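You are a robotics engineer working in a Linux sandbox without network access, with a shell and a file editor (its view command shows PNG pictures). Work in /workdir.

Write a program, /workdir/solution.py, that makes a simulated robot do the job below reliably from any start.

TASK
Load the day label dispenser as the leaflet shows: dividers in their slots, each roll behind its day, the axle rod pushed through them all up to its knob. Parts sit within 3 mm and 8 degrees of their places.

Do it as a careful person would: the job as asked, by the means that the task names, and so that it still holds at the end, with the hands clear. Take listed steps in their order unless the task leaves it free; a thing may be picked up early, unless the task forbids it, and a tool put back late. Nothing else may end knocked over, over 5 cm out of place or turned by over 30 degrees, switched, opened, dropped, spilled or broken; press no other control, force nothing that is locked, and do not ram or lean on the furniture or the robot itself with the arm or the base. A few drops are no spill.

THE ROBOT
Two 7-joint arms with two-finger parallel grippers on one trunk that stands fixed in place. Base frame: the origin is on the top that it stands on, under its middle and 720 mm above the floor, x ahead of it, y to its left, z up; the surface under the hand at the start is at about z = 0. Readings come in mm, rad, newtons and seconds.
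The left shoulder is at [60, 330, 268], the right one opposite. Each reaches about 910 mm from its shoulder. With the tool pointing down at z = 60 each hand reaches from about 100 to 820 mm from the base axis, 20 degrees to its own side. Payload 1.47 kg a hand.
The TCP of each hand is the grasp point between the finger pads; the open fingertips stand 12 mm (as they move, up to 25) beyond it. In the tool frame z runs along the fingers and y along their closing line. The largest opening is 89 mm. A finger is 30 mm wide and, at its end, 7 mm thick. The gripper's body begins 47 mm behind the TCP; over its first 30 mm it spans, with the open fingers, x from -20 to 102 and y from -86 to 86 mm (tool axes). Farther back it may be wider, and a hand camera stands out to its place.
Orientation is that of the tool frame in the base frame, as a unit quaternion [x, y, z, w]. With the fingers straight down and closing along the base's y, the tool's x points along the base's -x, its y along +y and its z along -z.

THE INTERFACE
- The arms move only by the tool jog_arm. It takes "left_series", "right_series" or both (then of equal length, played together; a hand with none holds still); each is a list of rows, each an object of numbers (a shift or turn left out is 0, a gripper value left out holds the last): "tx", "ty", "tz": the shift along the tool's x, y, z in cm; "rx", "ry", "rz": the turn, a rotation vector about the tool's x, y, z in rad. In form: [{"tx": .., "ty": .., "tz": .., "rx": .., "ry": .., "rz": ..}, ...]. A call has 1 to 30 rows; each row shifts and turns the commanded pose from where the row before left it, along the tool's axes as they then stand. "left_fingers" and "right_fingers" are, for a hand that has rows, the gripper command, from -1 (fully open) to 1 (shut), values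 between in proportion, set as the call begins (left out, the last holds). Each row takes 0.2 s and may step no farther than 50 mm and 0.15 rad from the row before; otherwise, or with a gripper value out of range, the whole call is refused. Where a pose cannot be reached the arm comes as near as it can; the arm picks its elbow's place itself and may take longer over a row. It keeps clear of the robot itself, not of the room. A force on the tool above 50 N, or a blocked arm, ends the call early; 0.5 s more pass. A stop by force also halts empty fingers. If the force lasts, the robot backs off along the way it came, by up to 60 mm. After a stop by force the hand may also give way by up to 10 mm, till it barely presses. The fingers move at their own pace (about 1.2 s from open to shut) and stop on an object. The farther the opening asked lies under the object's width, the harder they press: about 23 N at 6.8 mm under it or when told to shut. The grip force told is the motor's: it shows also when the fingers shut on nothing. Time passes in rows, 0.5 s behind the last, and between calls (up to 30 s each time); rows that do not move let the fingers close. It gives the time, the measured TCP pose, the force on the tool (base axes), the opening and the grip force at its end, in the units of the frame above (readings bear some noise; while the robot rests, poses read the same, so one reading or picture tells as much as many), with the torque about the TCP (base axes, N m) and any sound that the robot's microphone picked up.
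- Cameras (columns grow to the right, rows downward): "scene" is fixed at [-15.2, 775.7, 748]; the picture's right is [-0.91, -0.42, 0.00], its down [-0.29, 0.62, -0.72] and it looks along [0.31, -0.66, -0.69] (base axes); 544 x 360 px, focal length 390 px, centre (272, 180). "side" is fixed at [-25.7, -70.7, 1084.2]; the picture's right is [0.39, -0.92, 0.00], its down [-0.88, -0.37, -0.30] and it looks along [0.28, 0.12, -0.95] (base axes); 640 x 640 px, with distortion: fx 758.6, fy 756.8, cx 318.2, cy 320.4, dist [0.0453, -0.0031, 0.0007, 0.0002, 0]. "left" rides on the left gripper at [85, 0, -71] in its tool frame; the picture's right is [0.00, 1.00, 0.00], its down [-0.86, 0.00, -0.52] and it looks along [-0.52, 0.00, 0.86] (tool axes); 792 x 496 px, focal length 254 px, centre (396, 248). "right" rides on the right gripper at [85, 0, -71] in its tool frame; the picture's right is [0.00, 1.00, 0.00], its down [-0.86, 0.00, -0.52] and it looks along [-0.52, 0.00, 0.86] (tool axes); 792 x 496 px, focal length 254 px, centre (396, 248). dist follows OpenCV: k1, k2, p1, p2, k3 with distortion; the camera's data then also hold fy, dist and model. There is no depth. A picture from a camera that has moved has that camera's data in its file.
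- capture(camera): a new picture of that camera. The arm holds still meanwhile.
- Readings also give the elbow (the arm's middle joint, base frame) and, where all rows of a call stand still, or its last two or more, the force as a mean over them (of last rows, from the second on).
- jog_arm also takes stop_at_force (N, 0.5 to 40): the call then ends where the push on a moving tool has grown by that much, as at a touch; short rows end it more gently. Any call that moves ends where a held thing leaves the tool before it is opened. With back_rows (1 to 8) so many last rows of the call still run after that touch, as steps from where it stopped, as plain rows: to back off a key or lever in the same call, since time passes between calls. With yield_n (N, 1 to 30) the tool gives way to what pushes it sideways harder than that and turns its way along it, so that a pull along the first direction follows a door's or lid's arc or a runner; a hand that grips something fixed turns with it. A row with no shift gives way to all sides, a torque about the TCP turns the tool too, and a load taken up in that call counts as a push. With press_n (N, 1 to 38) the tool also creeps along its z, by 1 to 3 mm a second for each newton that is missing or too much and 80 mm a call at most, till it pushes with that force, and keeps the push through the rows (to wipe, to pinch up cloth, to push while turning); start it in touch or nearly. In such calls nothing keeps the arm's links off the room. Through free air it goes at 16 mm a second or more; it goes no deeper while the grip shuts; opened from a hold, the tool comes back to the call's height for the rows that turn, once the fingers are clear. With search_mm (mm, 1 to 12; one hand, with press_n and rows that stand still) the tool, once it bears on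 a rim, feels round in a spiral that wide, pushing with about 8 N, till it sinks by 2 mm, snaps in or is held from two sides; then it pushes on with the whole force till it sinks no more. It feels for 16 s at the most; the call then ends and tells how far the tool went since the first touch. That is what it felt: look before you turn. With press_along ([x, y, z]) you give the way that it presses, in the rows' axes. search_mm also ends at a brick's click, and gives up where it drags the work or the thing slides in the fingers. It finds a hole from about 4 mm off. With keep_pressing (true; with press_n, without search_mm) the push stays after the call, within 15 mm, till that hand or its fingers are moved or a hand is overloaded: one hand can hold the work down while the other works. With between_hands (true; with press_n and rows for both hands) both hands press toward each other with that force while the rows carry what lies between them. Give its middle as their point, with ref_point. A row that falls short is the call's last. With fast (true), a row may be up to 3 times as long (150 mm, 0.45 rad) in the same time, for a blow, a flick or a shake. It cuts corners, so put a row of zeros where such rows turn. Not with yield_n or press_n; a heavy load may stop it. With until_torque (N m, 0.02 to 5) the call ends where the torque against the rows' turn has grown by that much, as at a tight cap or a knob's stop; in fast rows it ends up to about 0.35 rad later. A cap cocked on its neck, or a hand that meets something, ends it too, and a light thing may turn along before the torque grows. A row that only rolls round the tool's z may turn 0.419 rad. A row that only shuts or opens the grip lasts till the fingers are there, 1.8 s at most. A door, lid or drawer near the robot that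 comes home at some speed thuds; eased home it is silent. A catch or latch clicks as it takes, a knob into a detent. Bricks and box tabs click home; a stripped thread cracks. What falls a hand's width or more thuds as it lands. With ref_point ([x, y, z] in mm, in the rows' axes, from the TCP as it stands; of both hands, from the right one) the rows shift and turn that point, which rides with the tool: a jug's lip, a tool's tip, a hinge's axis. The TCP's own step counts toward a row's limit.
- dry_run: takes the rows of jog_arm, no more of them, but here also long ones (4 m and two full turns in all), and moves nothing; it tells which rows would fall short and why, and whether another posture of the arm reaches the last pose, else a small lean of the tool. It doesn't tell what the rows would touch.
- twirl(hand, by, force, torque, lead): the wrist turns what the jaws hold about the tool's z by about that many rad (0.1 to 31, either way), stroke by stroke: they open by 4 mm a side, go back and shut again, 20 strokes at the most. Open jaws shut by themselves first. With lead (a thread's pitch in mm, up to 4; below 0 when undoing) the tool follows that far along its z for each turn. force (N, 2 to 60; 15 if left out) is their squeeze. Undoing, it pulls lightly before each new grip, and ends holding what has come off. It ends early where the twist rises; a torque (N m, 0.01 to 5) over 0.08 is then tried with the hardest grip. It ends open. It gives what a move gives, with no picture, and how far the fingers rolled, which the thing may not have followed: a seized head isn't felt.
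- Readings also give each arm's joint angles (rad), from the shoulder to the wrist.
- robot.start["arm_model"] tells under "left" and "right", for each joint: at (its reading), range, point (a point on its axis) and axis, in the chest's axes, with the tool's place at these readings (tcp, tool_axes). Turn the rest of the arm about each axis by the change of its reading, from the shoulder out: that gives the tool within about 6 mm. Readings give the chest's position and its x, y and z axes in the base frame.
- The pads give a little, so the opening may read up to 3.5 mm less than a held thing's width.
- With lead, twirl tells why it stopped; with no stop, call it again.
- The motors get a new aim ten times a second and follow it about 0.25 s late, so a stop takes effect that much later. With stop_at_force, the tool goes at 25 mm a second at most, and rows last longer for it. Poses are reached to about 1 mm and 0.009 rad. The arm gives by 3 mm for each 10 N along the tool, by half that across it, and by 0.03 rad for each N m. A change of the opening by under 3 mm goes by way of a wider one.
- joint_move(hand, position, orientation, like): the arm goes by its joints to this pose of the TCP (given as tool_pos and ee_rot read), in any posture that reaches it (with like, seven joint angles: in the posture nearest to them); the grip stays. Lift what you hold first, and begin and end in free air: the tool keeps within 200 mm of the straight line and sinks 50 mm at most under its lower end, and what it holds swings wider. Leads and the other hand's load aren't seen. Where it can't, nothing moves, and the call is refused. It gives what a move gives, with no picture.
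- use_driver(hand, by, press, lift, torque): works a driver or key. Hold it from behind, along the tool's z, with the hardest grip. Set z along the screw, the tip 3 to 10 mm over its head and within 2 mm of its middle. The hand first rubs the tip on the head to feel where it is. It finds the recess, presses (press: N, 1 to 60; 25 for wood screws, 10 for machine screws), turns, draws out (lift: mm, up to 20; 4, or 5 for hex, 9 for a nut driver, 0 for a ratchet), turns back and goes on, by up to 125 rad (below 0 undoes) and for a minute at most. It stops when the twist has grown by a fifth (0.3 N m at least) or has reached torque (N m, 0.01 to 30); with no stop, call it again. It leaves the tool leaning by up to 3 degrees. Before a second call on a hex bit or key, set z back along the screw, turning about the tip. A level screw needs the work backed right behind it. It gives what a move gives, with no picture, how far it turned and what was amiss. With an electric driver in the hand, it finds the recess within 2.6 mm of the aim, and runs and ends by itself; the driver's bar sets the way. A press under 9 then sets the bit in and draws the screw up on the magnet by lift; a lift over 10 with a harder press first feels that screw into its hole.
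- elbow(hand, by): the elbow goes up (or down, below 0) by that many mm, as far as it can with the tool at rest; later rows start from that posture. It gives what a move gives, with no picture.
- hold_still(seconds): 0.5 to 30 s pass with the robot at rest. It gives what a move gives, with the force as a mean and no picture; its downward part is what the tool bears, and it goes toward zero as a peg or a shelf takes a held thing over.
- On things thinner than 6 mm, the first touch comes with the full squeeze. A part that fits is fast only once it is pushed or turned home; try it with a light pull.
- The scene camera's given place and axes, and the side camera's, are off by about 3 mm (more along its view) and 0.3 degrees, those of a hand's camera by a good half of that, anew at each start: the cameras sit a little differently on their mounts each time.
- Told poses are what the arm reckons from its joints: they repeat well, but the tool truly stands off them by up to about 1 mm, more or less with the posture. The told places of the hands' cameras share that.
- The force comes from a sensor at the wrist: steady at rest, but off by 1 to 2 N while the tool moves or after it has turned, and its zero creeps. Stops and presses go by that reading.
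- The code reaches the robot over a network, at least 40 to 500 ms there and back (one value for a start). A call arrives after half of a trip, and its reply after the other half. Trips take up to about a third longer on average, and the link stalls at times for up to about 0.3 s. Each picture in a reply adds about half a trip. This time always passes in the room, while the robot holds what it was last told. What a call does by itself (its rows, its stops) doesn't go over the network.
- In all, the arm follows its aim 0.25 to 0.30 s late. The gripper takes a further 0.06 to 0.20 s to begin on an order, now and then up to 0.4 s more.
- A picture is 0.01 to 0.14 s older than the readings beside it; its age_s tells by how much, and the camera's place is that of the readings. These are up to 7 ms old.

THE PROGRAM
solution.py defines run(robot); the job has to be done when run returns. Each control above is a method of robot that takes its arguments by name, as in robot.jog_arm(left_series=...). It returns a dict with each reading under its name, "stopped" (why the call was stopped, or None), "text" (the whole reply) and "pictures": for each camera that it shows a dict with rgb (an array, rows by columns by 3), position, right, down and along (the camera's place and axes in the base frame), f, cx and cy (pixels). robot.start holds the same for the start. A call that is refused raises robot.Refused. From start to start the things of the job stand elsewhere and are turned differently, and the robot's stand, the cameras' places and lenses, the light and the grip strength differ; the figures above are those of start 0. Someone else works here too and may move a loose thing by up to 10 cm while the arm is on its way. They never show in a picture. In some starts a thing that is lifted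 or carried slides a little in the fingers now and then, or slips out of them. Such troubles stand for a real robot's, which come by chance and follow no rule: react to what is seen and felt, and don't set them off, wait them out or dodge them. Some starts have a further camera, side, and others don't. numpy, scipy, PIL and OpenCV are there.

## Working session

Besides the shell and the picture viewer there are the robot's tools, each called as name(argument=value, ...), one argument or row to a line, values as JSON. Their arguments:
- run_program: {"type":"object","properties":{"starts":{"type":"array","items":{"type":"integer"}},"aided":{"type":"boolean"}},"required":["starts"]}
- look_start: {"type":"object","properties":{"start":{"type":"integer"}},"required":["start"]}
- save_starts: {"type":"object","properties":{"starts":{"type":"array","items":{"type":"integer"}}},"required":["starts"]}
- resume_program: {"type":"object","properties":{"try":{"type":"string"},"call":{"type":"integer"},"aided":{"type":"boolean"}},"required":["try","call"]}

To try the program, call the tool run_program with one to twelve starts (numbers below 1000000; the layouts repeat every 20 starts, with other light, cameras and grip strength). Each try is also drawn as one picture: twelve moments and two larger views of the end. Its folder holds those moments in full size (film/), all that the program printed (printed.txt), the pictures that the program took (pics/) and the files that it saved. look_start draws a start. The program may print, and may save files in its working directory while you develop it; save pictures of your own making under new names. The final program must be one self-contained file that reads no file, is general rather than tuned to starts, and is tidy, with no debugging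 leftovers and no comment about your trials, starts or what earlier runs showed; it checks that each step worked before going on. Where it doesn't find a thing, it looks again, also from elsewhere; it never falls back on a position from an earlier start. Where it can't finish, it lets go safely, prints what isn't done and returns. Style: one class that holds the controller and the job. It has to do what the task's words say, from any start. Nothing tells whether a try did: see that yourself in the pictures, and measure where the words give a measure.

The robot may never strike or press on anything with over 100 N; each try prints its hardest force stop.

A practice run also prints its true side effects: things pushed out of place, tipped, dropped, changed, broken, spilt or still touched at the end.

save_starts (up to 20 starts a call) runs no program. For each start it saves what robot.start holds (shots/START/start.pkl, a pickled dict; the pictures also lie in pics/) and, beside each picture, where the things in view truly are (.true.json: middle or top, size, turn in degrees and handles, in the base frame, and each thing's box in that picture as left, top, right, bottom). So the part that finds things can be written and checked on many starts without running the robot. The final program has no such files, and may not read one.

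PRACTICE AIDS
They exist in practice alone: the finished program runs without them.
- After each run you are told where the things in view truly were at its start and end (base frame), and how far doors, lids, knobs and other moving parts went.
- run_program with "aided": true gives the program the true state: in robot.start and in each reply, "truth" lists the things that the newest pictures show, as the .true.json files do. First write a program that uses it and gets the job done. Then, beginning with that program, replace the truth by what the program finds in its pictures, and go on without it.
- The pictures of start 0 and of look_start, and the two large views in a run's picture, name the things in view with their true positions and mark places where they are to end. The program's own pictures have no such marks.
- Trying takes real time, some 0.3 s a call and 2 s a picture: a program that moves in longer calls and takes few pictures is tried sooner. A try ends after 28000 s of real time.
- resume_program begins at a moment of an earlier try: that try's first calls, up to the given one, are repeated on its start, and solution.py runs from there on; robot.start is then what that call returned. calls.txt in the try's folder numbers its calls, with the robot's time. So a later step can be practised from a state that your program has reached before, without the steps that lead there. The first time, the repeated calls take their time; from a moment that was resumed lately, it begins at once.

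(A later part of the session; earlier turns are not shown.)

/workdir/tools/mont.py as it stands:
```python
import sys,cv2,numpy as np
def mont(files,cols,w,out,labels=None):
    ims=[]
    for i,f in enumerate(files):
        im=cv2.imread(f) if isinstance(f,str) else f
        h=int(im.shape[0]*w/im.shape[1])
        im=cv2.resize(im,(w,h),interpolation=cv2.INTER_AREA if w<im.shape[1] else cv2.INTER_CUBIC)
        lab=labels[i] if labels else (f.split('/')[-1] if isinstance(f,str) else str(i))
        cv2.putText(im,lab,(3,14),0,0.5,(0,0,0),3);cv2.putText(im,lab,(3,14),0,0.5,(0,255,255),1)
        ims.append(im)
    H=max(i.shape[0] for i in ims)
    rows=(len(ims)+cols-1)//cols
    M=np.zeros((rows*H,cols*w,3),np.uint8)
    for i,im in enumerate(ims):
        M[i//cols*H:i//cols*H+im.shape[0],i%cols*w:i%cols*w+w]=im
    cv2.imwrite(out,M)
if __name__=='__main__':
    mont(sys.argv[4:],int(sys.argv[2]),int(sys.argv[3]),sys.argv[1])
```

View /workdir/tmp/m.png

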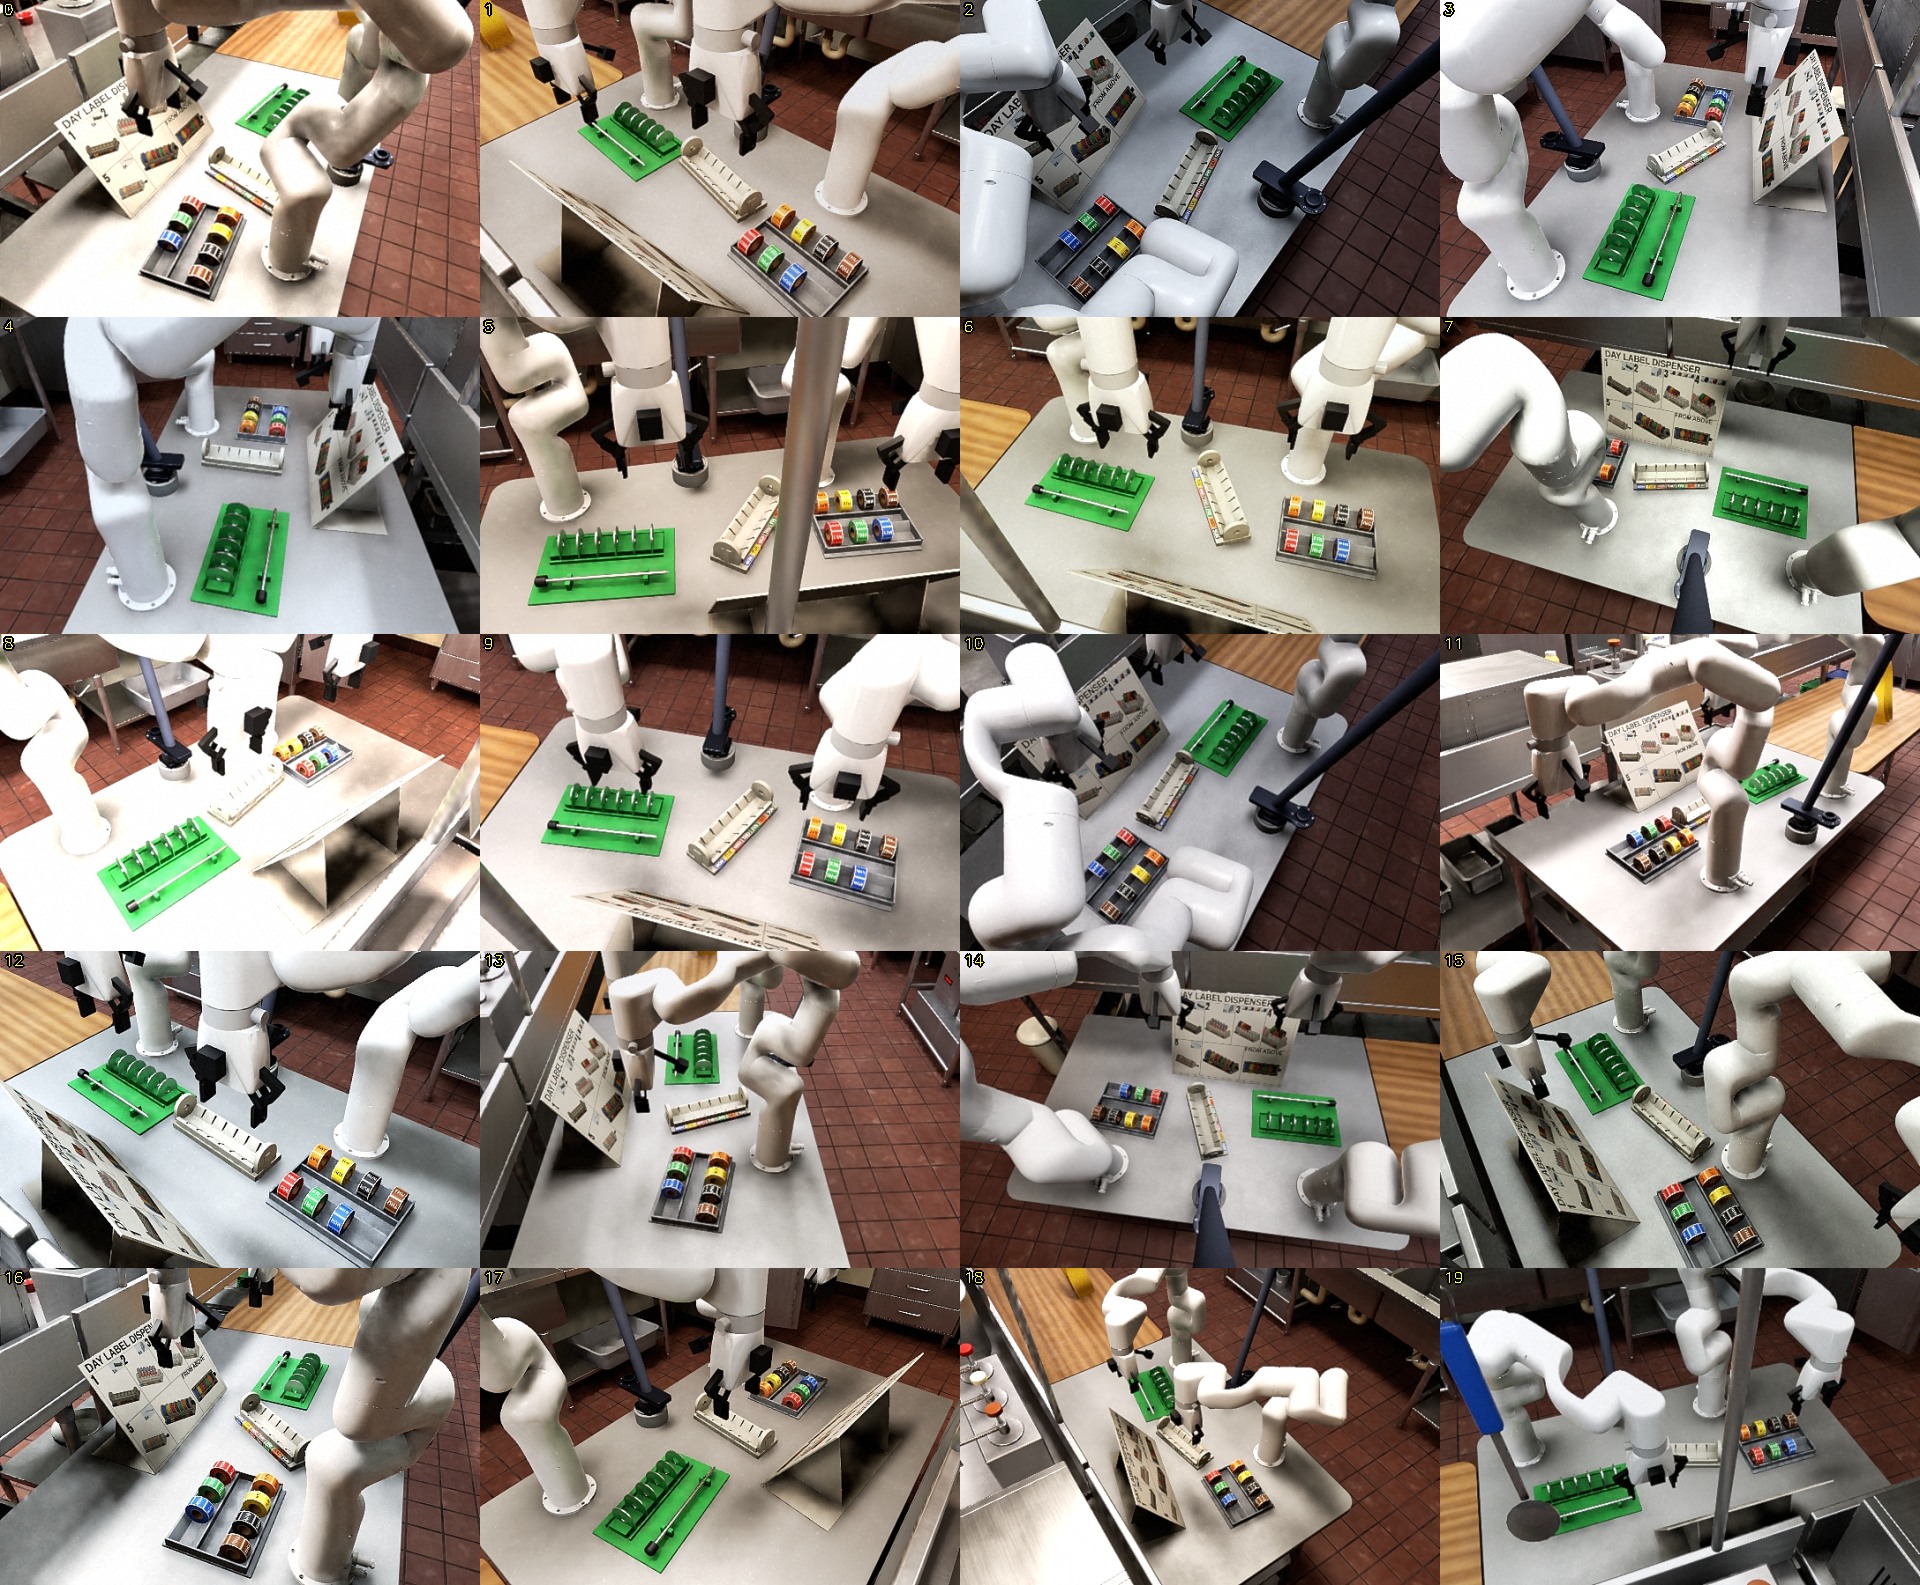

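```bash
cd /workdir; python3 - <<'E'
import json,glob
for s in range(20):
    seen=set()
    for f in glob.glob(f'shots/{s}/pics/*.true.json'):
        for t in json.load(open(f))['things']:
            if t['name'] in('day label leaflet','divider rack') and t['name'] not in seen:
                seen.add(t['name']); print(s,{k:v for k,v in t.items() if k!='box'})
            ks=set(t)-{'name','centre','size','yaw','tilt','foot_top_z','box'}
            if ks: print(s,t)
E
python3 -c "
import cv2
im=cv2.imread('shots/0/pics/000_right.png')[130:390,370:792]
im=cv2.rotate(im,cv2.ROTATE_180)
cv2.imwrite('tmp/a.png',cv2.resize(im,None,fx=3.5,fy=3.5,interpolation=cv2.INTER_CUBIC))"
```

```text
1 {'name': 'day label leaflet', 'centre': [553.0, 150.0, 133.0], 'size': [420.0, 193.0, 265.0], 'yaw': -87.0, 'tilt': 0, 'foot_top_z': [0.0, 265.0]}
2 {'name': 'day label leaflet', 'centre': [540.0, 183.0, 133.0], 'size': [420.0, 193.0, 265.0], 'yaw': -76.0, 'tilt': 0, 'foot_top_z': [0.0, 265.0]}
4 {'name': 'day label leaflet', 'centre': [537.0, 85.0, 133.0], 'size': [420.0, 193.0, 265.0], 'yaw': -91.0, 'tilt': 0, 'foot_top_z': [0.0, 265.0]}
5 {'name': 'day label leaflet', 'centre': [545.0, 182.0, 133.0], 'size': [420.0, 193.0, 265.0], 'yaw': -93.0, 'tilt': 0, 'foot_top_z': [0.0, 265.0]}
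6 {'name': 'day label leaflet', 'centre': [585.0, 164.0, 133.0], 'size': [420.0, 193.0, 265.0], 'yaw': -92.0, 'tilt': 0, 'foot_top_z': [0.0, 265.0]}
7 {'name': 'day label leaflet', 'centre': [470.0, 229.0, 133.0], 'size': [420.0, 193.0, 265.0], 'yaw': -90.0, 'tilt': 0, 'foot_top_z': [0.0, 265.0]}
8 {'name': 'day label leaflet', 'centre': [558.0, 103.0, 133.0], 'size': [420.0, 193.0, 265.0], 'yaw': -96.0, 'tilt': 0, 'foot_top_z': [0.0, 265.0]}
10 {'name': 'day label leaflet', 'centre': [558.0, 81.0, 133.0], 'size': [420.0, 193.0, 265.0], 'yaw': -94.0, 'tilt': 0, 'foot_top_z': [0.0, 265.0]}
11 {'name': 'day label leaflet', 'centre': [576.0, 64.0, 133.0], 'size': [420.0, 193.0, 265.0], 'yaw': -89.0, 'tilt': 0, 'foot_top_z': [0.0, 265.0]}
12 {'name': 'day label leaflet', 'centre': [561.0, 56.0, 133.0], 'size': [420.0, 193.0, 265.0], 'yaw': -101.0, 'tilt': 0, 'foot_top_z': [0.0, 265.0]}
13 {'name': 'day label leaflet', 'centre': [586.0, 141.0, 133.0], 'size': [420.0, 193.0, 265.0], 'yaw': -89.0, 'tilt': 0, 'foot_top_z': [0.0, 265.0]}
14 {'name': 'day label leaflet', 'centre': [525.0, -23.0, 133.0], 'size': [420.0, 193.0, 265.0], 'yaw': -92.0, 'tilt': 0, 'foot_top_z': [0.0, 265.0]}
15 {'name': 'day label leaflet', 'centre': [490.0, 134.0, 133.0], 'size': [420.0, 193.0, 265.0], 'yaw': -87.0, 'tilt': 0, 'foot_top_z': [0.0, 265.0]}
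16 {'name': 'day label leaflet', 'centre': [565.0, 26.0, 133.0], 'size': [420.0, 193.0, 265.0], 'yaw': -92.0, 'tilt': 0, 'foot_top_z': [0.0, 265.0]}
17 {'name': 'divider rack', 'centre': [264.0, -201.0, 15.0], 'size': [300.0, 190.0, 30.0], 'yaw': -81.0, 'tilt': 0, 'foot_top_z': [0.0, 30.0]}
18 {'name': 'day label leaflet', 'centre': [552.0, 196.0, 133.0], 'size': [420.0, 193.0, 265.0], 'yaw': -104.0, 'tilt': 0, 'foot_top_z': [0.0, 265.0]}
19 {'name': 'day label leaflet', 'centre': [579.0, 190.0, 133.0], 'size': [420.0, 193.0, 265.0], 'yaw': -91.0, 'tilt': 0, 'foot_top_z': [0.0, 265.0]}
```

View /workdir/tmp/a.png

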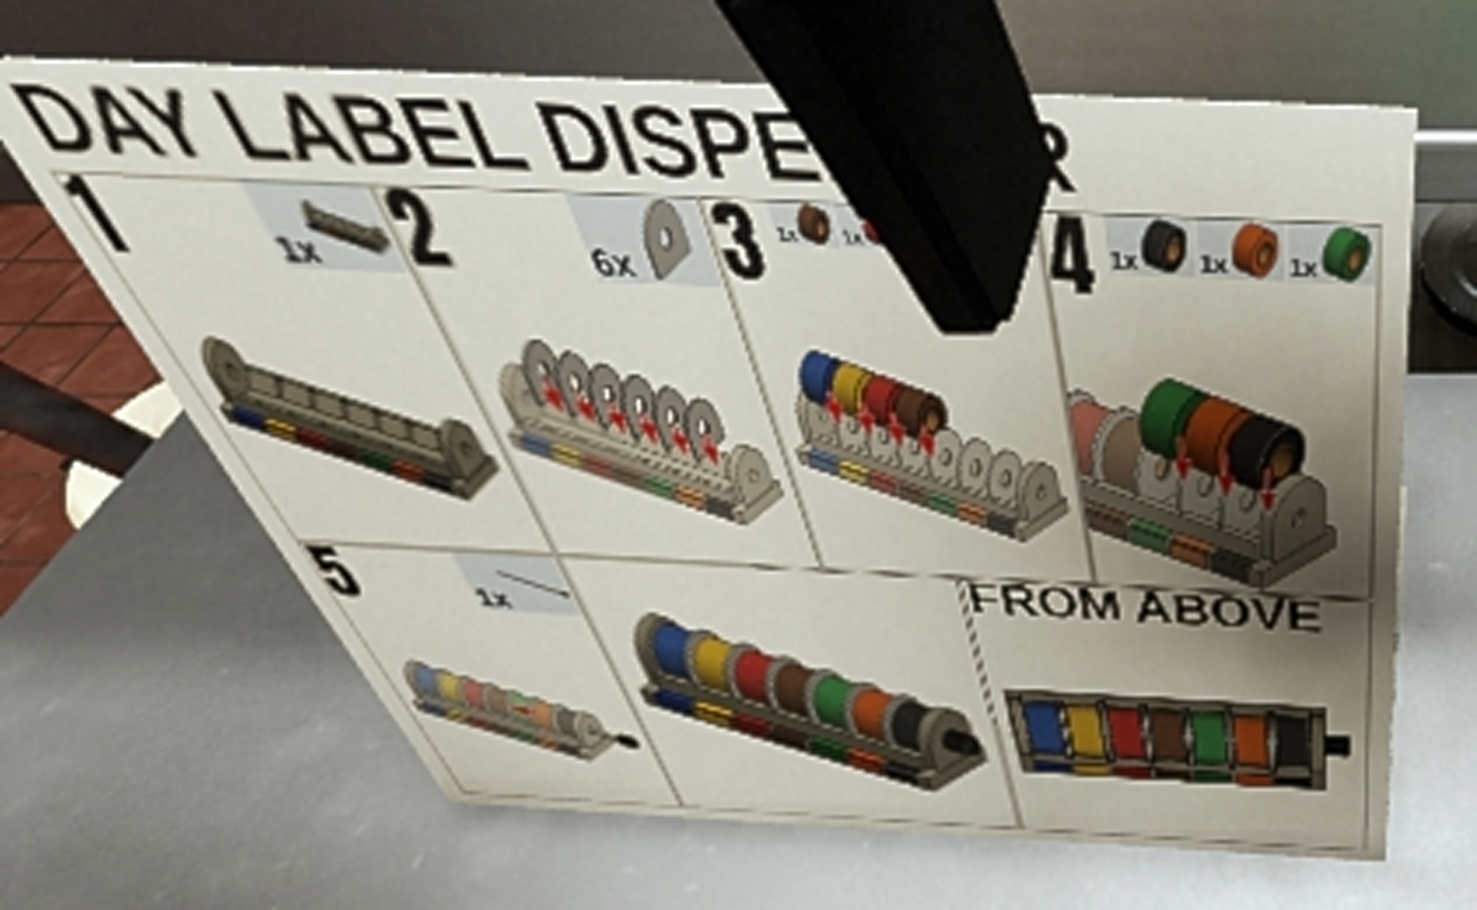

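View /workdir/runs/002_start1/pics/000_side.png

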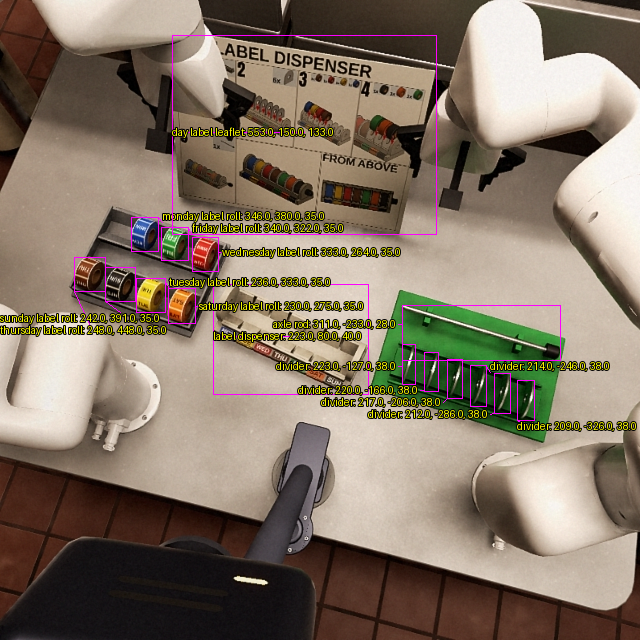

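```bash
cd /workdir; cat > tools/exlib.py <<'E'
import numpy as np, time
from scipy.spatial.transform import Rotation as Rot
def down(yaw_deg=0, pitch=0, roll=0):
    R0=np.array([[-1,0,0],[0,1,0],[0,0,-1.]])
    return Rot.from_euler('z',yaw_deg,degrees=True).as_matrix()@R0@Rot.from_euler('y',pitch,degrees=True).as_matrix()@Rot.from_euler('x',roll,degrees=True).as_matrix()
class X:
    def __init__(s,robot):
        s.r=robot; s.last=robot.start; s.truth={}
        s.note(robot.start)
    def note(s,o):
        s.last=o
        return o
    def pose(s,h):
        return np.array(s.last[h+'_tool_pos'],float),Rot.from_quat(s.last[h+'_ee_rot']).as_matrix()
    def rows(s,h,p,R,step=40,turn=0.13):
        p0,R0=s.pose(h); p=np.array(p,float)
        rv=Rot.from_matrix(R0.T@R).as_rotvec()
        n=int(max(1,np.ceil(np.linalg.norm(p-p0)/step),np.ceil(np.linalg.norm(rv)/turn)))
        out=[];Rc=R0
        for i in range(n):
            d=Rc.T@(p-p0)/n/10; r=rv/n
            out.append(dict(tx=d[0],ty=d[1],tz=d[2],rx=r[0],ry=r[1],rz=r[2]))
            Rc=Rc@Rot.from_rotvec(r).as_matrix()
        return [{k:float(v) for k,v in r.items()} for r in out]
    def move(s,h,p,R,fingers=None,step=40,turn=0.13,**kw):
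        rows=s.rows(h,p,R,step,turn)
        for i in range(0,len(rows),30):
            a={h+'_series':rows[i:i+30]}
            if fingers is not None: a[h+'_fingers']=fingers
            t=time.time()
            o=s.note(s.r.jog_arm(**a,**kw))
        p1,R1=s.pose(h)
        print('move',h,np.round(p,1),'err',np.round(p1-p,1),np.round(np.degrees(Rot.from_matrix(R1@R.T).as_rotvec()),2),'stop',o['stopped'],'F',o[h+'_wrist_force'],'w',o[h+'_grip_width'],'q',np.round(o[h+'_joint angles'],2),'t',o['t'],list(o.get('pictures',{})),round(time.time()-t,1))
        return o
    def grip(s,h,f):
        o=s.note(s.r.jog_arm(**{h+'_series':[{}],h+'_fingers':f}))
        print('grip',h,f,o[h+'_grip_width'],o[h+'_grip_force'],o['t'])
        return o
    def cap(s,c):
        return s.note(s.r.capture(camera=c))
E
cat tools/exlib.py > solution.py; cat >> solution.py <<'E'
def run(robot):
    x=X(robot)
    print(robot.start.keys()); print(dir(robot))
    o=x.move('right',[380,-150,280],down(0)); print(o['text']); print(o.keys())
    o=x.move('left',[330,400,280],down(0))
    c=np.array([223,80,0.]); yaw=-12
    ex=np.array([np.cos(np.radians(-102)),np.sin(np.radians(-102)),0]); ey=np.array([-ex[1],ex[0],0])
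    Z=np.array([0,0,1.])
    x.move('right',c+ey*60+Z*200,down(yaw)); o=x.cap('right'); print(o['text']); print(o.keys())
    x.move('right',c+ey*50+Z*120,down(yaw)); x.cap('right')
    x.move('right',c+ey*20+Z*100,down(yaw)); x.cap('right')
    x.move('right',c+ey*20+ex*80+Z*105,down(yaw)); x.cap('right')
    x.move('right',c+ey*20-ex*80+Z*105,down(yaw)); x.cap('right')
    x.move('right',c+ey*20+ex*130+Z*130,down(yaw+45)); x.cap('right')
    x.move('right',c+ex*140+Z*100,down(yaw+90)); x.cap('right')
    x.move('right',c+ex*40+Z*100,down(yaw+90)); x.cap('right')
    x.move('right',[223,-127,130],down(86)); x.cap('right')
    x.move('right',[209,-330,100],down(86)); x.cap('right')
    x.move('right',[260,-230,110],down(-4)); x.cap('right')
    x.move('right',[340,-230,110],down(-4)); x.cap('right')
    x.move('right',[340,-330,80],down(-4)); x.cap('right')
    x.move('right',[340,-120,80],down(-4)); x.cap('right')
    x.move('left',[330,350,150],down(0)); x.cap('left')
    x.move('left',[290,350,100],down(0)); x.cap('left')
    x.move('left',[280,300,110],down(70)); x.cap('left')
E
```

```text
(no output)
```

run_program(
  starts=[1],
  aided=true,
)

```text
start 1: the program crashed; ended at 6 s after 4 calls; force stops 0; side effects: none; picture: runs/003_start1/film.png
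truly, at the start (base frame, mm): label dispenser middle [223.0, 80.0, 40.0], turned -102.0 degrees; monday label roll middle [346.0, 380.0, 35.0], turned -6.0 degrees; tuesday label roll middle [236.0, 333.0, 35.0], turned -6.0 degrees; wednesday label roll middle [333.0, 264.0, 35.0], turned -6.0 degrees; thursday label roll middle [248.0, 448.0, 35.0], turned -6.0 degrees; friday label roll middle [340.0, 322.0, 35.0], turned -6.0 degrees; saturday label roll middle [230.0, 275.0, 35.0], turned -6.0 degrees; sunday label roll middle [242.0, 391.0, 35.0], turned -6.0 degrees; divider middle [223.0, -127.0, 38.0], turned -94.0 degrees; divider middle [220.0, -166.0, 38.0], turned -94.0 degrees; divider middle [217.0, -206.0, 38.0], turned -94.0 degrees; divider middle [214.0, -246.0, 38.0], turned -94.0 degrees; divider middle [212.0, -286.0, 38.0], turned -94.0 degrees; divider middle [209.0, -326.0, 38.0], turned -94.0 degrees; axle rod middle [311.0, -233.0, 28.0], turned 176.0 degrees; day label leaflet middle [553.0, 150.0, 133.0], turned -87.0 degrees
truly, at the end (base frame, mm): label dispenser middle [223.0, 80.0, 40.0], turned -102.0 degrees; monday label roll middle [346.0, 380.0, 35.0], turned -6.0 degrees; tuesday label roll middle [236.0, 333.0, 35.0], turned -6.0 degrees; wednesday label roll middle [333.0, 264.0, 35.0], turned -6.0 degrees; thursday label roll middle [248.0, 448.0, 35.0], turned -6.0 degrees; friday label roll middle [340.0, 322.0, 35.0], turned -6.0 degrees; saturday label roll middle [230.0, 275.0, 35.0], turned -6.0 degrees; sunday label roll middle [242.0, 391.0, 35.0], turned -6.0 degrees; divider middle [223.0, -127.0, 38.0], turned -94.0 degrees; divider middle [220.0, -166.0, 38.0], turned -94.0 degrees; divider middle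 [217.0, -206.0, 38.0], turned -94.0 degrees; divider middle [214.0, -246.0, 38.0], turned -94.0 degrees; divider middle [212.0, -286.0, 38.0], turned -94.0 degrees; divider middle [209.0, -326.0, 38.0], turned -94.0 degrees; axle rod middle [311.0, -233.0, 28.0], turned 176.0 degrees; roll cradle middle [292.0, 356.0, 15.0], turned -96.0 degrees
-150  280] err [-0.4  0.   0. ] [ 0.11 -0.23  0.  ] stop None F [0.2, 0.3, 0.2] w 88.8 q [ 0.52 -0.38 -0.01  2.27 -0.    1.25 -2.63] t 1.3 [] 1.5
t: 1.3
left_tool_pos: [395.9, 239.2, 350.3]
left_ee_rot: [-0.001, 1.0, 0.0, 0.001]
left_wrist_force: [0.1, 0.1, -0.3]
left_torque: [-0.03, 0.01, 0.0]
left_grip_width: 88.8
left_grip_force: 0.1
left_joint angles: [1.457, -0.75, -0.789, 2.079, -0.506, 1.634, -2.353]
left_elbow: [77.0, 505.8, 508.0]
right_tool_pos: [379.6, -150.0, 280.0]
right_ee_rot: [0.0, 1.0, 0.001, 0.002]
right_wrist_force: [0.2, 0.3, 0.2]
right_torque: [-0.05, 0.05, 0.0]
right_grip_width: 88.8
right_grip_force: 0.0
right_joint angles: [0.52, -0.379, -0.007, 2.267, -0.003, 1.251, -2.627]
right_elbow: [8.1, -359.9, 560.1]
right joints allow a turn about the tool's z of: [6.283, -0.524]
chest position: [0.1, -0.1, 268.1]
chest axes: [[1.0, 0.0, 0.0], [0.0, 1.0, 0.0], [0.0, 0.0, 1.0]]
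dict_keys(['stopped', 'text', 't', 'left_tool_pos', 'left_ee_rot', 'left_wrist_force', 'left_torque', 'left_grip_width', 'left_grip_force', 'left_joint angles', 'left_elbow', 'right_tool_pos', 'right_ee_rot', 'right_wrist_force', 'right_torque', 'right_grip_width', 'right_grip_force', 'right_joint angles', 'right_elbow', "right joints allow a turn about the tool's z of", 'chest position', 'chest axes', 'truth', 'pictures'])
move left [330 400 280] err [-0.6  0.4  0.4] [ 0.   -0.11  0.11] stop None F [0.1, 0.1, -0.2] w 88.8 q [ 1.07 -1.22 -0.76  2.42 -0.72  1.76 -2.56] t 3.2 [] 2.0
move right [281.7  67.5 200. ] err [-0.3 -0.4  0.5] [-0.15 -0.33  0.07] stop None F [-0.3, -0.9, -0.1] w 88.8 q [ 0.7  -0.02  0.36  2.14  0.    1.02 -1.87] t 5.4 [] 2.3
taken
dict_keys(['stopped', 'text', 'taken', 'truth', 'pictures'])
Traceback (most recent call last):
  File "solution.py", line 50, in run
    x.move('right',c+ey*50+Z*120,down(yaw)); x.cap('right')
    ~~~~~~^^^^^^^^^^^^^^^^^^^^^^^^^^^^^^^^^
  File "solution.py", line 26, in move
    rows=s.rows(h,p,R,step,turn)
  File "solution.py", line 16, in rows
    p0,R0=s.pose(h); p=np.array(p,float)
          ~~~~~~^^^
  File "solution.py", line 14, in pose
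    return np.array(s.last[h+'_tool_pos'],float),Rot.from_quat(s.last[h+'_ee_rot']).as_matrix()
                    ~~~~~~^^^^^^^^^^^^^^^
KeyError: 'right_tool_pos'
```

```bash
cd /workdir; sed -i 's/        s.last=o$/        s.last={**s.last,**o}/' tools/exlib.py solution.py; grep -n "s.last=" solution.py; head -c 1500 runs/003_start1/printed.txt; ls -R runs/003_start1; cat runs/003_start1/calls.txt
```

```text
8:        s.r=robot; s.last=robot.start; s.truth={}
11:        s.last={**s.last,**o}
dict_keys(['stopped', 'text', 't', 'left_tool_pos', 'left_ee_rot', 'left_wrist_force', 'left_torque', 'left_grip_width', 'left_grip_force', 'left_joint angles', 'left_elbow', 'right_tool_pos', 'right_ee_rot', 'right_wrist_force', 'right_torque', 'right_grip_width', 'right_grip_force', 'right_joint angles', 'right_elbow', 'chest position', 'chest axes', 'truth', 'pictures', 'arm_model'])
['Refused', '__class__', '__delattr__', '__dict__', '__dir__', '__doc__', '__eq__', '__firstlineno__', '__format__', '__ge__', '__getattr__', '__getattribute__', '__getstate__', '__gt__', '__hash__', '__init__', '__init_subclass__', '__le__', '__lt__', '__module__', '__ne__', '__new__', '__reduce__', '__reduce_ex__', '__repr__', '__setattr__', '__sizeof__', '__static_attributes__', '__str__', '__subclasshook__', '__weakref__', '_answer', '_n', 'start']
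move right [ 380 -150  280] err [-0.4  0.   0. ] [ 0.11 -0.23  0.  ] stop None F [0.2, 0.3, 0.2] w 88.8 q [ 0.52 -0.38 -0.01  2.27 -0.    1.25 -2.63] t 1.3 [] 1.5
t: 1.3
left_tool_pos: [395.9, 239.2, 350.3]
left_ee_rot: [-0.001, 1.0, 0.0, 0.001]
left_wrist_force: [0.1, 0.1, -0.3]
left_torque: [-0.03, 0.01, 0.0]
left_grip_width: 88.8
left_grip_force: 0.1
left_joint angles: [1.457, -0.75, -0.789, 2.079, -0.506, 1.634, -2.353]
left_elbow: [77.0, 505.8, 508.0]
right_tool_pos: [379.6, -150.0, 280.0]
right_ee_rot: [0.0, 1.0, 0.001, 0.002]
right_wrist_force: [0.2, 0.3, 0.2]
right_torque: [-0.05, 0.05, 0.0]
right_grip_width: 88.8
right_grip_force: 0.0
rruns/003_start1:
calls.txt
film
film.png
pics
printed.txt
solution.py

runs/003_start1/film:
00_0s.png
01_0s.png
02_0s.png
03_5s.png
04_5s.png
05_5s.png
06_5s.png
07_5s.png
08_5s.png
09_6s.png
10_6s.png
11_6s.png

runs/003_start1/pics:
000_left.json
000_left.png
000_right.json
000_right.png
000_scene.json
000_scene.png
000_side.json
000_side.png
005_right.json
005_right.png
1 1.3 s jog_arm
2 3.2 s jog_arm
3 5.4 s jog_arm
4 5.6 s capture
```

run_program(
  starts=[1],
  aided=true,
)

```text
start 1: the program ran to its end; ended at 39 s after 36 calls; force stops 0; side effects: none; picture: runs/004_start1/film.png
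truly, at the start (base frame, mm): label dispenser middle [223.0, 80.0, 40.0], turned -102.0 degrees; monday label roll middle [346.0, 380.0, 35.0], turned -6.0 degrees; tuesday label roll middle [236.0, 333.0, 35.0], turned -6.0 degrees; wednesday label roll middle [333.0, 264.0, 35.0], turned -6.0 degrees; thursday label roll middle [248.0, 448.0, 35.0], turned -6.0 degrees; friday label roll middle [340.0, 322.0, 35.0], turned -6.0 degrees; saturday label roll middle [230.0, 275.0, 35.0], turned -6.0 degrees; sunday label roll middle [242.0, 391.0, 35.0], turned -6.0 degrees; divider middle [223.0, -127.0, 38.0], turned -94.0 degrees; divider middle [220.0, -166.0, 38.0], turned -94.0 degrees; divider middle [217.0, -206.0, 38.0], turned -94.0 degrees; divider middle [214.0, -246.0, 38.0], turned -94.0 degrees; divider middle [212.0, -286.0, 38.0], turned -94.0 degrees; divider middle [209.0, -326.0, 38.0], turned -94.0 degrees; axle rod middle [311.0, -233.0, 28.0], turned 176.0 degrees; day label leaflet middle [553.0, 150.0, 133.0], turned -87.0 degrees
truly, at the end (base frame, mm): label dispenser middle [223.0, 80.0, 40.0], turned -102.0 degrees; monday label roll middle [346.0, 380.0, 35.0], turned -6.0 degrees; tuesday label roll middle [236.0, 333.0, 35.0], turned -6.0 degrees; wednesday label roll middle [333.0, 264.0, 35.0], turned -6.0 degrees; thursday label roll middle [248.0, 448.0, 35.0], turned -6.0 degrees; friday label roll middle [340.0, 322.0, 35.0], turned -6.0 degrees; saturday label roll middle [230.0, 275.0, 35.0], turned -6.0 degrees; sunday label roll middle [242.0, 391.0, 35.0], turned -6.0 degrees; divider middle [223.0, -127.0, 38.0], turned -94.0 degrees; divider middle [220.0, -166.0, 38.0], turned -94.0 degrees; divider middle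 [217.0, -206.0, 38.0], turned -94.0 degrees; divider middle [214.0, -246.0, 38.0], turned -94.0 degrees; divider middle [212.0, -286.0, 38.0], turned -94.0 degrees; divider middle [209.0, -326.0, 38.0], turned -94.0 degrees; axle rod middle [311.0, -233.0, 28.0], turned 176.0 degrees; roll cradle middle [292.0, 356.0, 15.0], turned -96.0 degrees
-0.05  0.78 -1.81] t 7.1 [] 1.4
move right [242.6  75.8 100. ] err [ 0.3 -0.6  0.3] [-0.11  0.01  0.07] stop None F [-0.3, -0.4, -0.1] w 88.8 q [ 0.75  0.12  0.4   2.31 -0.07  0.72 -1.74] t 8.4 [] 1.1
move right [225.9  -2.4 105. ] err [-0.  -0.1 -0.4] [ 0.23 -0.02  0.07] stop None F [0.0, -0.8, -0.5] w 88.8 q [ 0.72 -0.15  0.39  2.58  0.09  0.69 -1.9 ] t 9.9 [] 1.1
move right [259.2 154.1 105. ] err [0.4 1.  0.4] [-0.1   0.13  0.07] stop None F [0.4, -0.4, 0.0] w 88.8 q [ 0.8   0.36  0.41  1.98 -0.19  0.84 -1.62] t 12.0 [] 1.9
move right [215.5 -51.3 130. ] err [-0.4 -0.4 -0.2] [ 0.26  0.32 -0.12] stop None F [-0.3, 1.9, 1.0] w 88.8 q [ 0.74 -0.39  0.33  2.71  0.18  0.81 -2.8 ] t 14.5 [] 2.2
move right [193.9 -56.9 100. ] err [ 0.2 -0.2 -0.5] [-0.03 -0.32 -0.09] stop None F [0.6, 3.6, 2.3] w 88.8 q [ 1.79 -0.44 -0.72  2.78 -0.44  0.75 -3.06] t 16.9 [] 2.3
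move right [214.7  40.9 100. ] err [ 0.3 -0.1  0.4] [-0.43 -0.2  -0.09] stop None F [0.0, 3.8, 2.1] w 88.8 q [ 2.7  -0.23 -1.52  2.45 -0.36  0.74 -3.05] t 18.7 [] 1.8
move right [ 223 -127  130] err [ 0.   0.  -0.8] [0.41 0.07 0.11] stop None F [0.2, 3.8, 2.1] w 88.8 q [ 1.89 -1.07 -1.    2.82 -0.89  1.25 -3.04] t 20.9 [] 2.0
move right [ 209 -330  100] err [ 6.2 92.2 14.5] [-0.16  0.17  0.11] stop None F [0.2, 4.1, 2.3] w 88.8 q [ 1.73 -2.02 -1.06  2.99 -1.13  2.09 -3.06] t 22.8 [] 1.9
move right [ 260 -230  110] err [ 0.  -0.3  0.1] [-0.12 -0.11 -0.13] stop None F [-0.1, -0.5, -0.2] w 88.8 q [ 1.59 -1.57 -1.12  2.91 -1.14  1.67 -1.69] t 26.6 [] 3.8
move right [ 340 -230  110] err [ 0.1 -0.3 -0.5] [-0.33  0.36 -0.13] stop None F [0.3, -0.2, 0.2] w 88.8 q [ 1.74 -1.5  -1.25  2.67 -1.24  1.65 -1.78] t 28.4 [] 1.8
move right [ 340 -330   80] err [-0.1  0.2 -0.5] [ 0.34 -0.24 -0.01] stop None F [0.1, -0.2, 0.2] w 88.8 q [ 1.33 -1.62 -1.34  2.76 -1.37  1.7  -2.11] t 30.1 [] 1.6
move right [ 340 -120   80] err [0.3 0.9 0.2] [-0.34  0.01  0.33] stop None F [0.3, -0.3, 0.4] w 88.8 q [ 2.18 -1.44 -1.4   2.53 -1.36  1.57 -1.5 ] t 32.4 [] 2.3
move left [330 350 150] err [-1.  -0.1  0.3] [0.   0.11 0.11] stop None F [0.0, 0.2, 0.0] w 88.8 q [ 1.09 -1.24 -1.03  2.74 -0.95  1.46 -2.4 ] t 34.2 [] 1.8
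move left [290 350 100] err [ 0.6  0.6 -0.4] [ 0.    0.11 -0.34] stop None F [-0.1, -0.2, -0.1] w 88.8 q [ 0.93 -1.3  -1.12  2.92 -1.08  1.4  -2.42] t 35.7 [] 1.4
move left [280 300 110] err [ 0.2 -0.5  0. ] [0.41 0.01 0.05] stop None F [-0.4, -0.7, -0.9] w 88.8 q [ 0.92 -1.08 -0.88  2.97 -0.83  1.19 -1.14] t 38.9 [] 3.1
```

```bash
cd /workdir; ls runs/004_start1/pics | grep png | tr '\n' ' '; python3 tools/mont.py tmp/m.png 2 792 $(ls runs/004_start1/pics/0*_right.png | sed -n 3,10p)
```

```text
000_left.png 000_right.png 000_scene.png 000_side.png 005_right.png 007_right.png 009_right.png 011_right.png 014_right.png 016_right.png 018_right.png 021_right.png 023_right.png 026_right.png 028_right.png 031_right.png 033_right.png 035_right.png 038_left.png 040_left.png 042_left.png 
```

View /workdir/tmp/m.png

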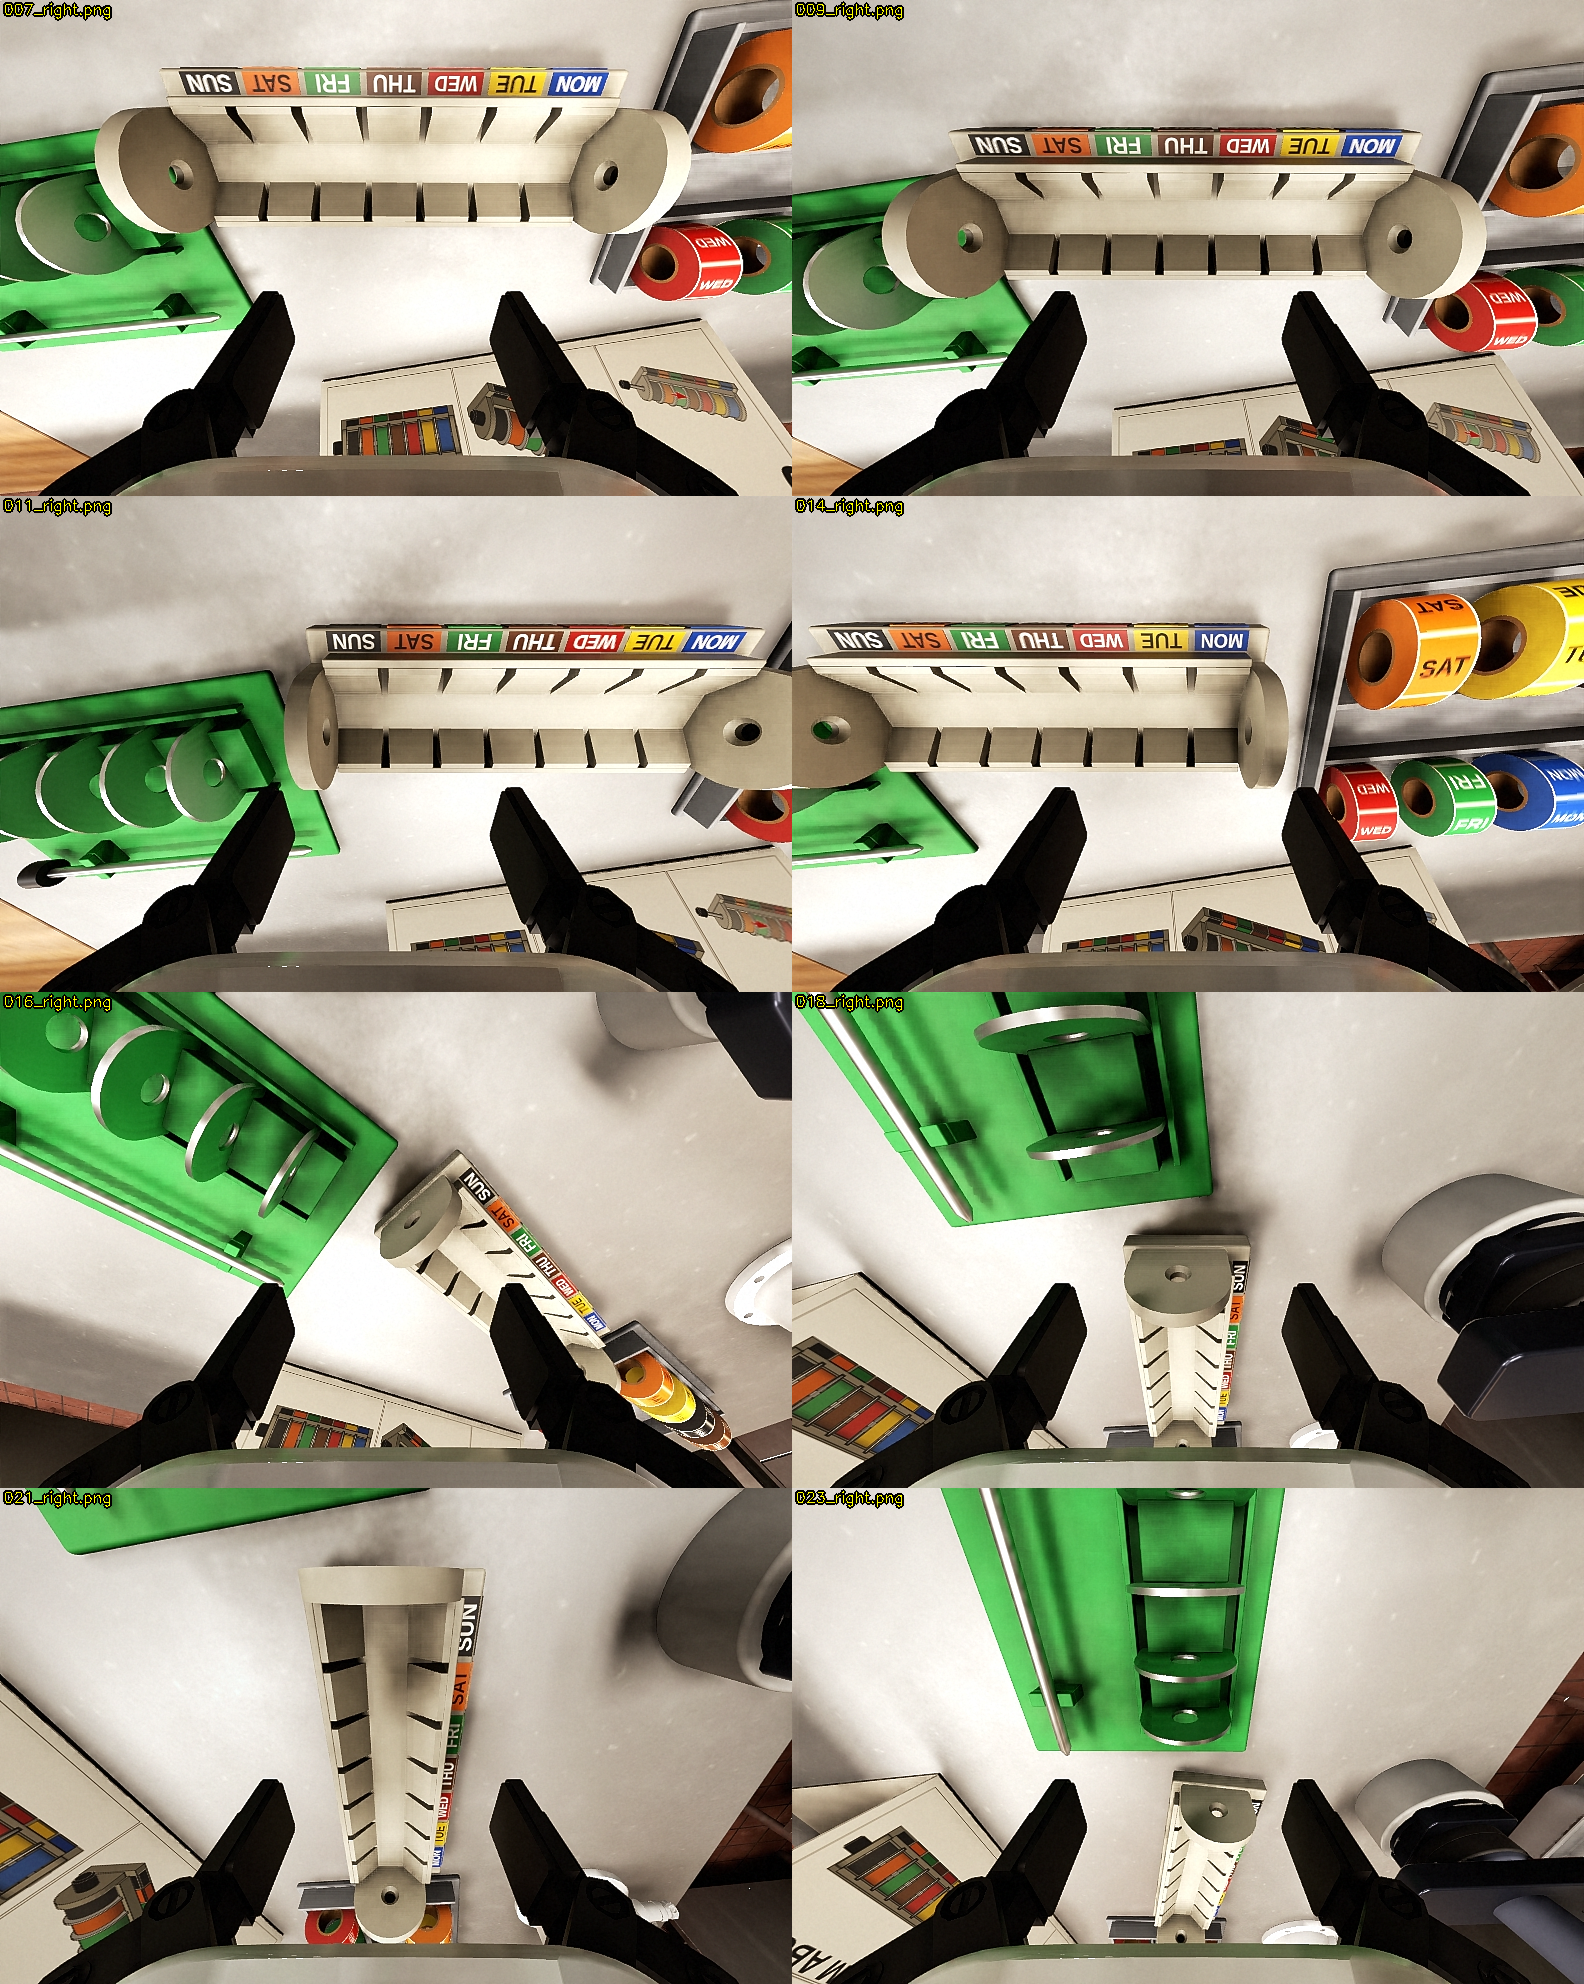

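```bash
cd /workdir; cd runs/004_start1/pics; python3 /workdir/tools/mont.py /workdir/tmp/m.png 2 792 026_right.png 028_right.png 031_right.png 033_right.png 035_right.png 038_left.png 040_left.png 042_left.png; cat 009_right.json; ls | grep -c true
```

```text
{"position": [158.8, 92.2, 170.9], "right": [0.206, 0.9785, -0.001], "down": [0.8381, -0.176, 0.5164], "along": [0.5052, -0.1072, -0.8563], "f": 253.9, "cx": 396.0, "cy": 248.0, "age_s": 0.028}0
```

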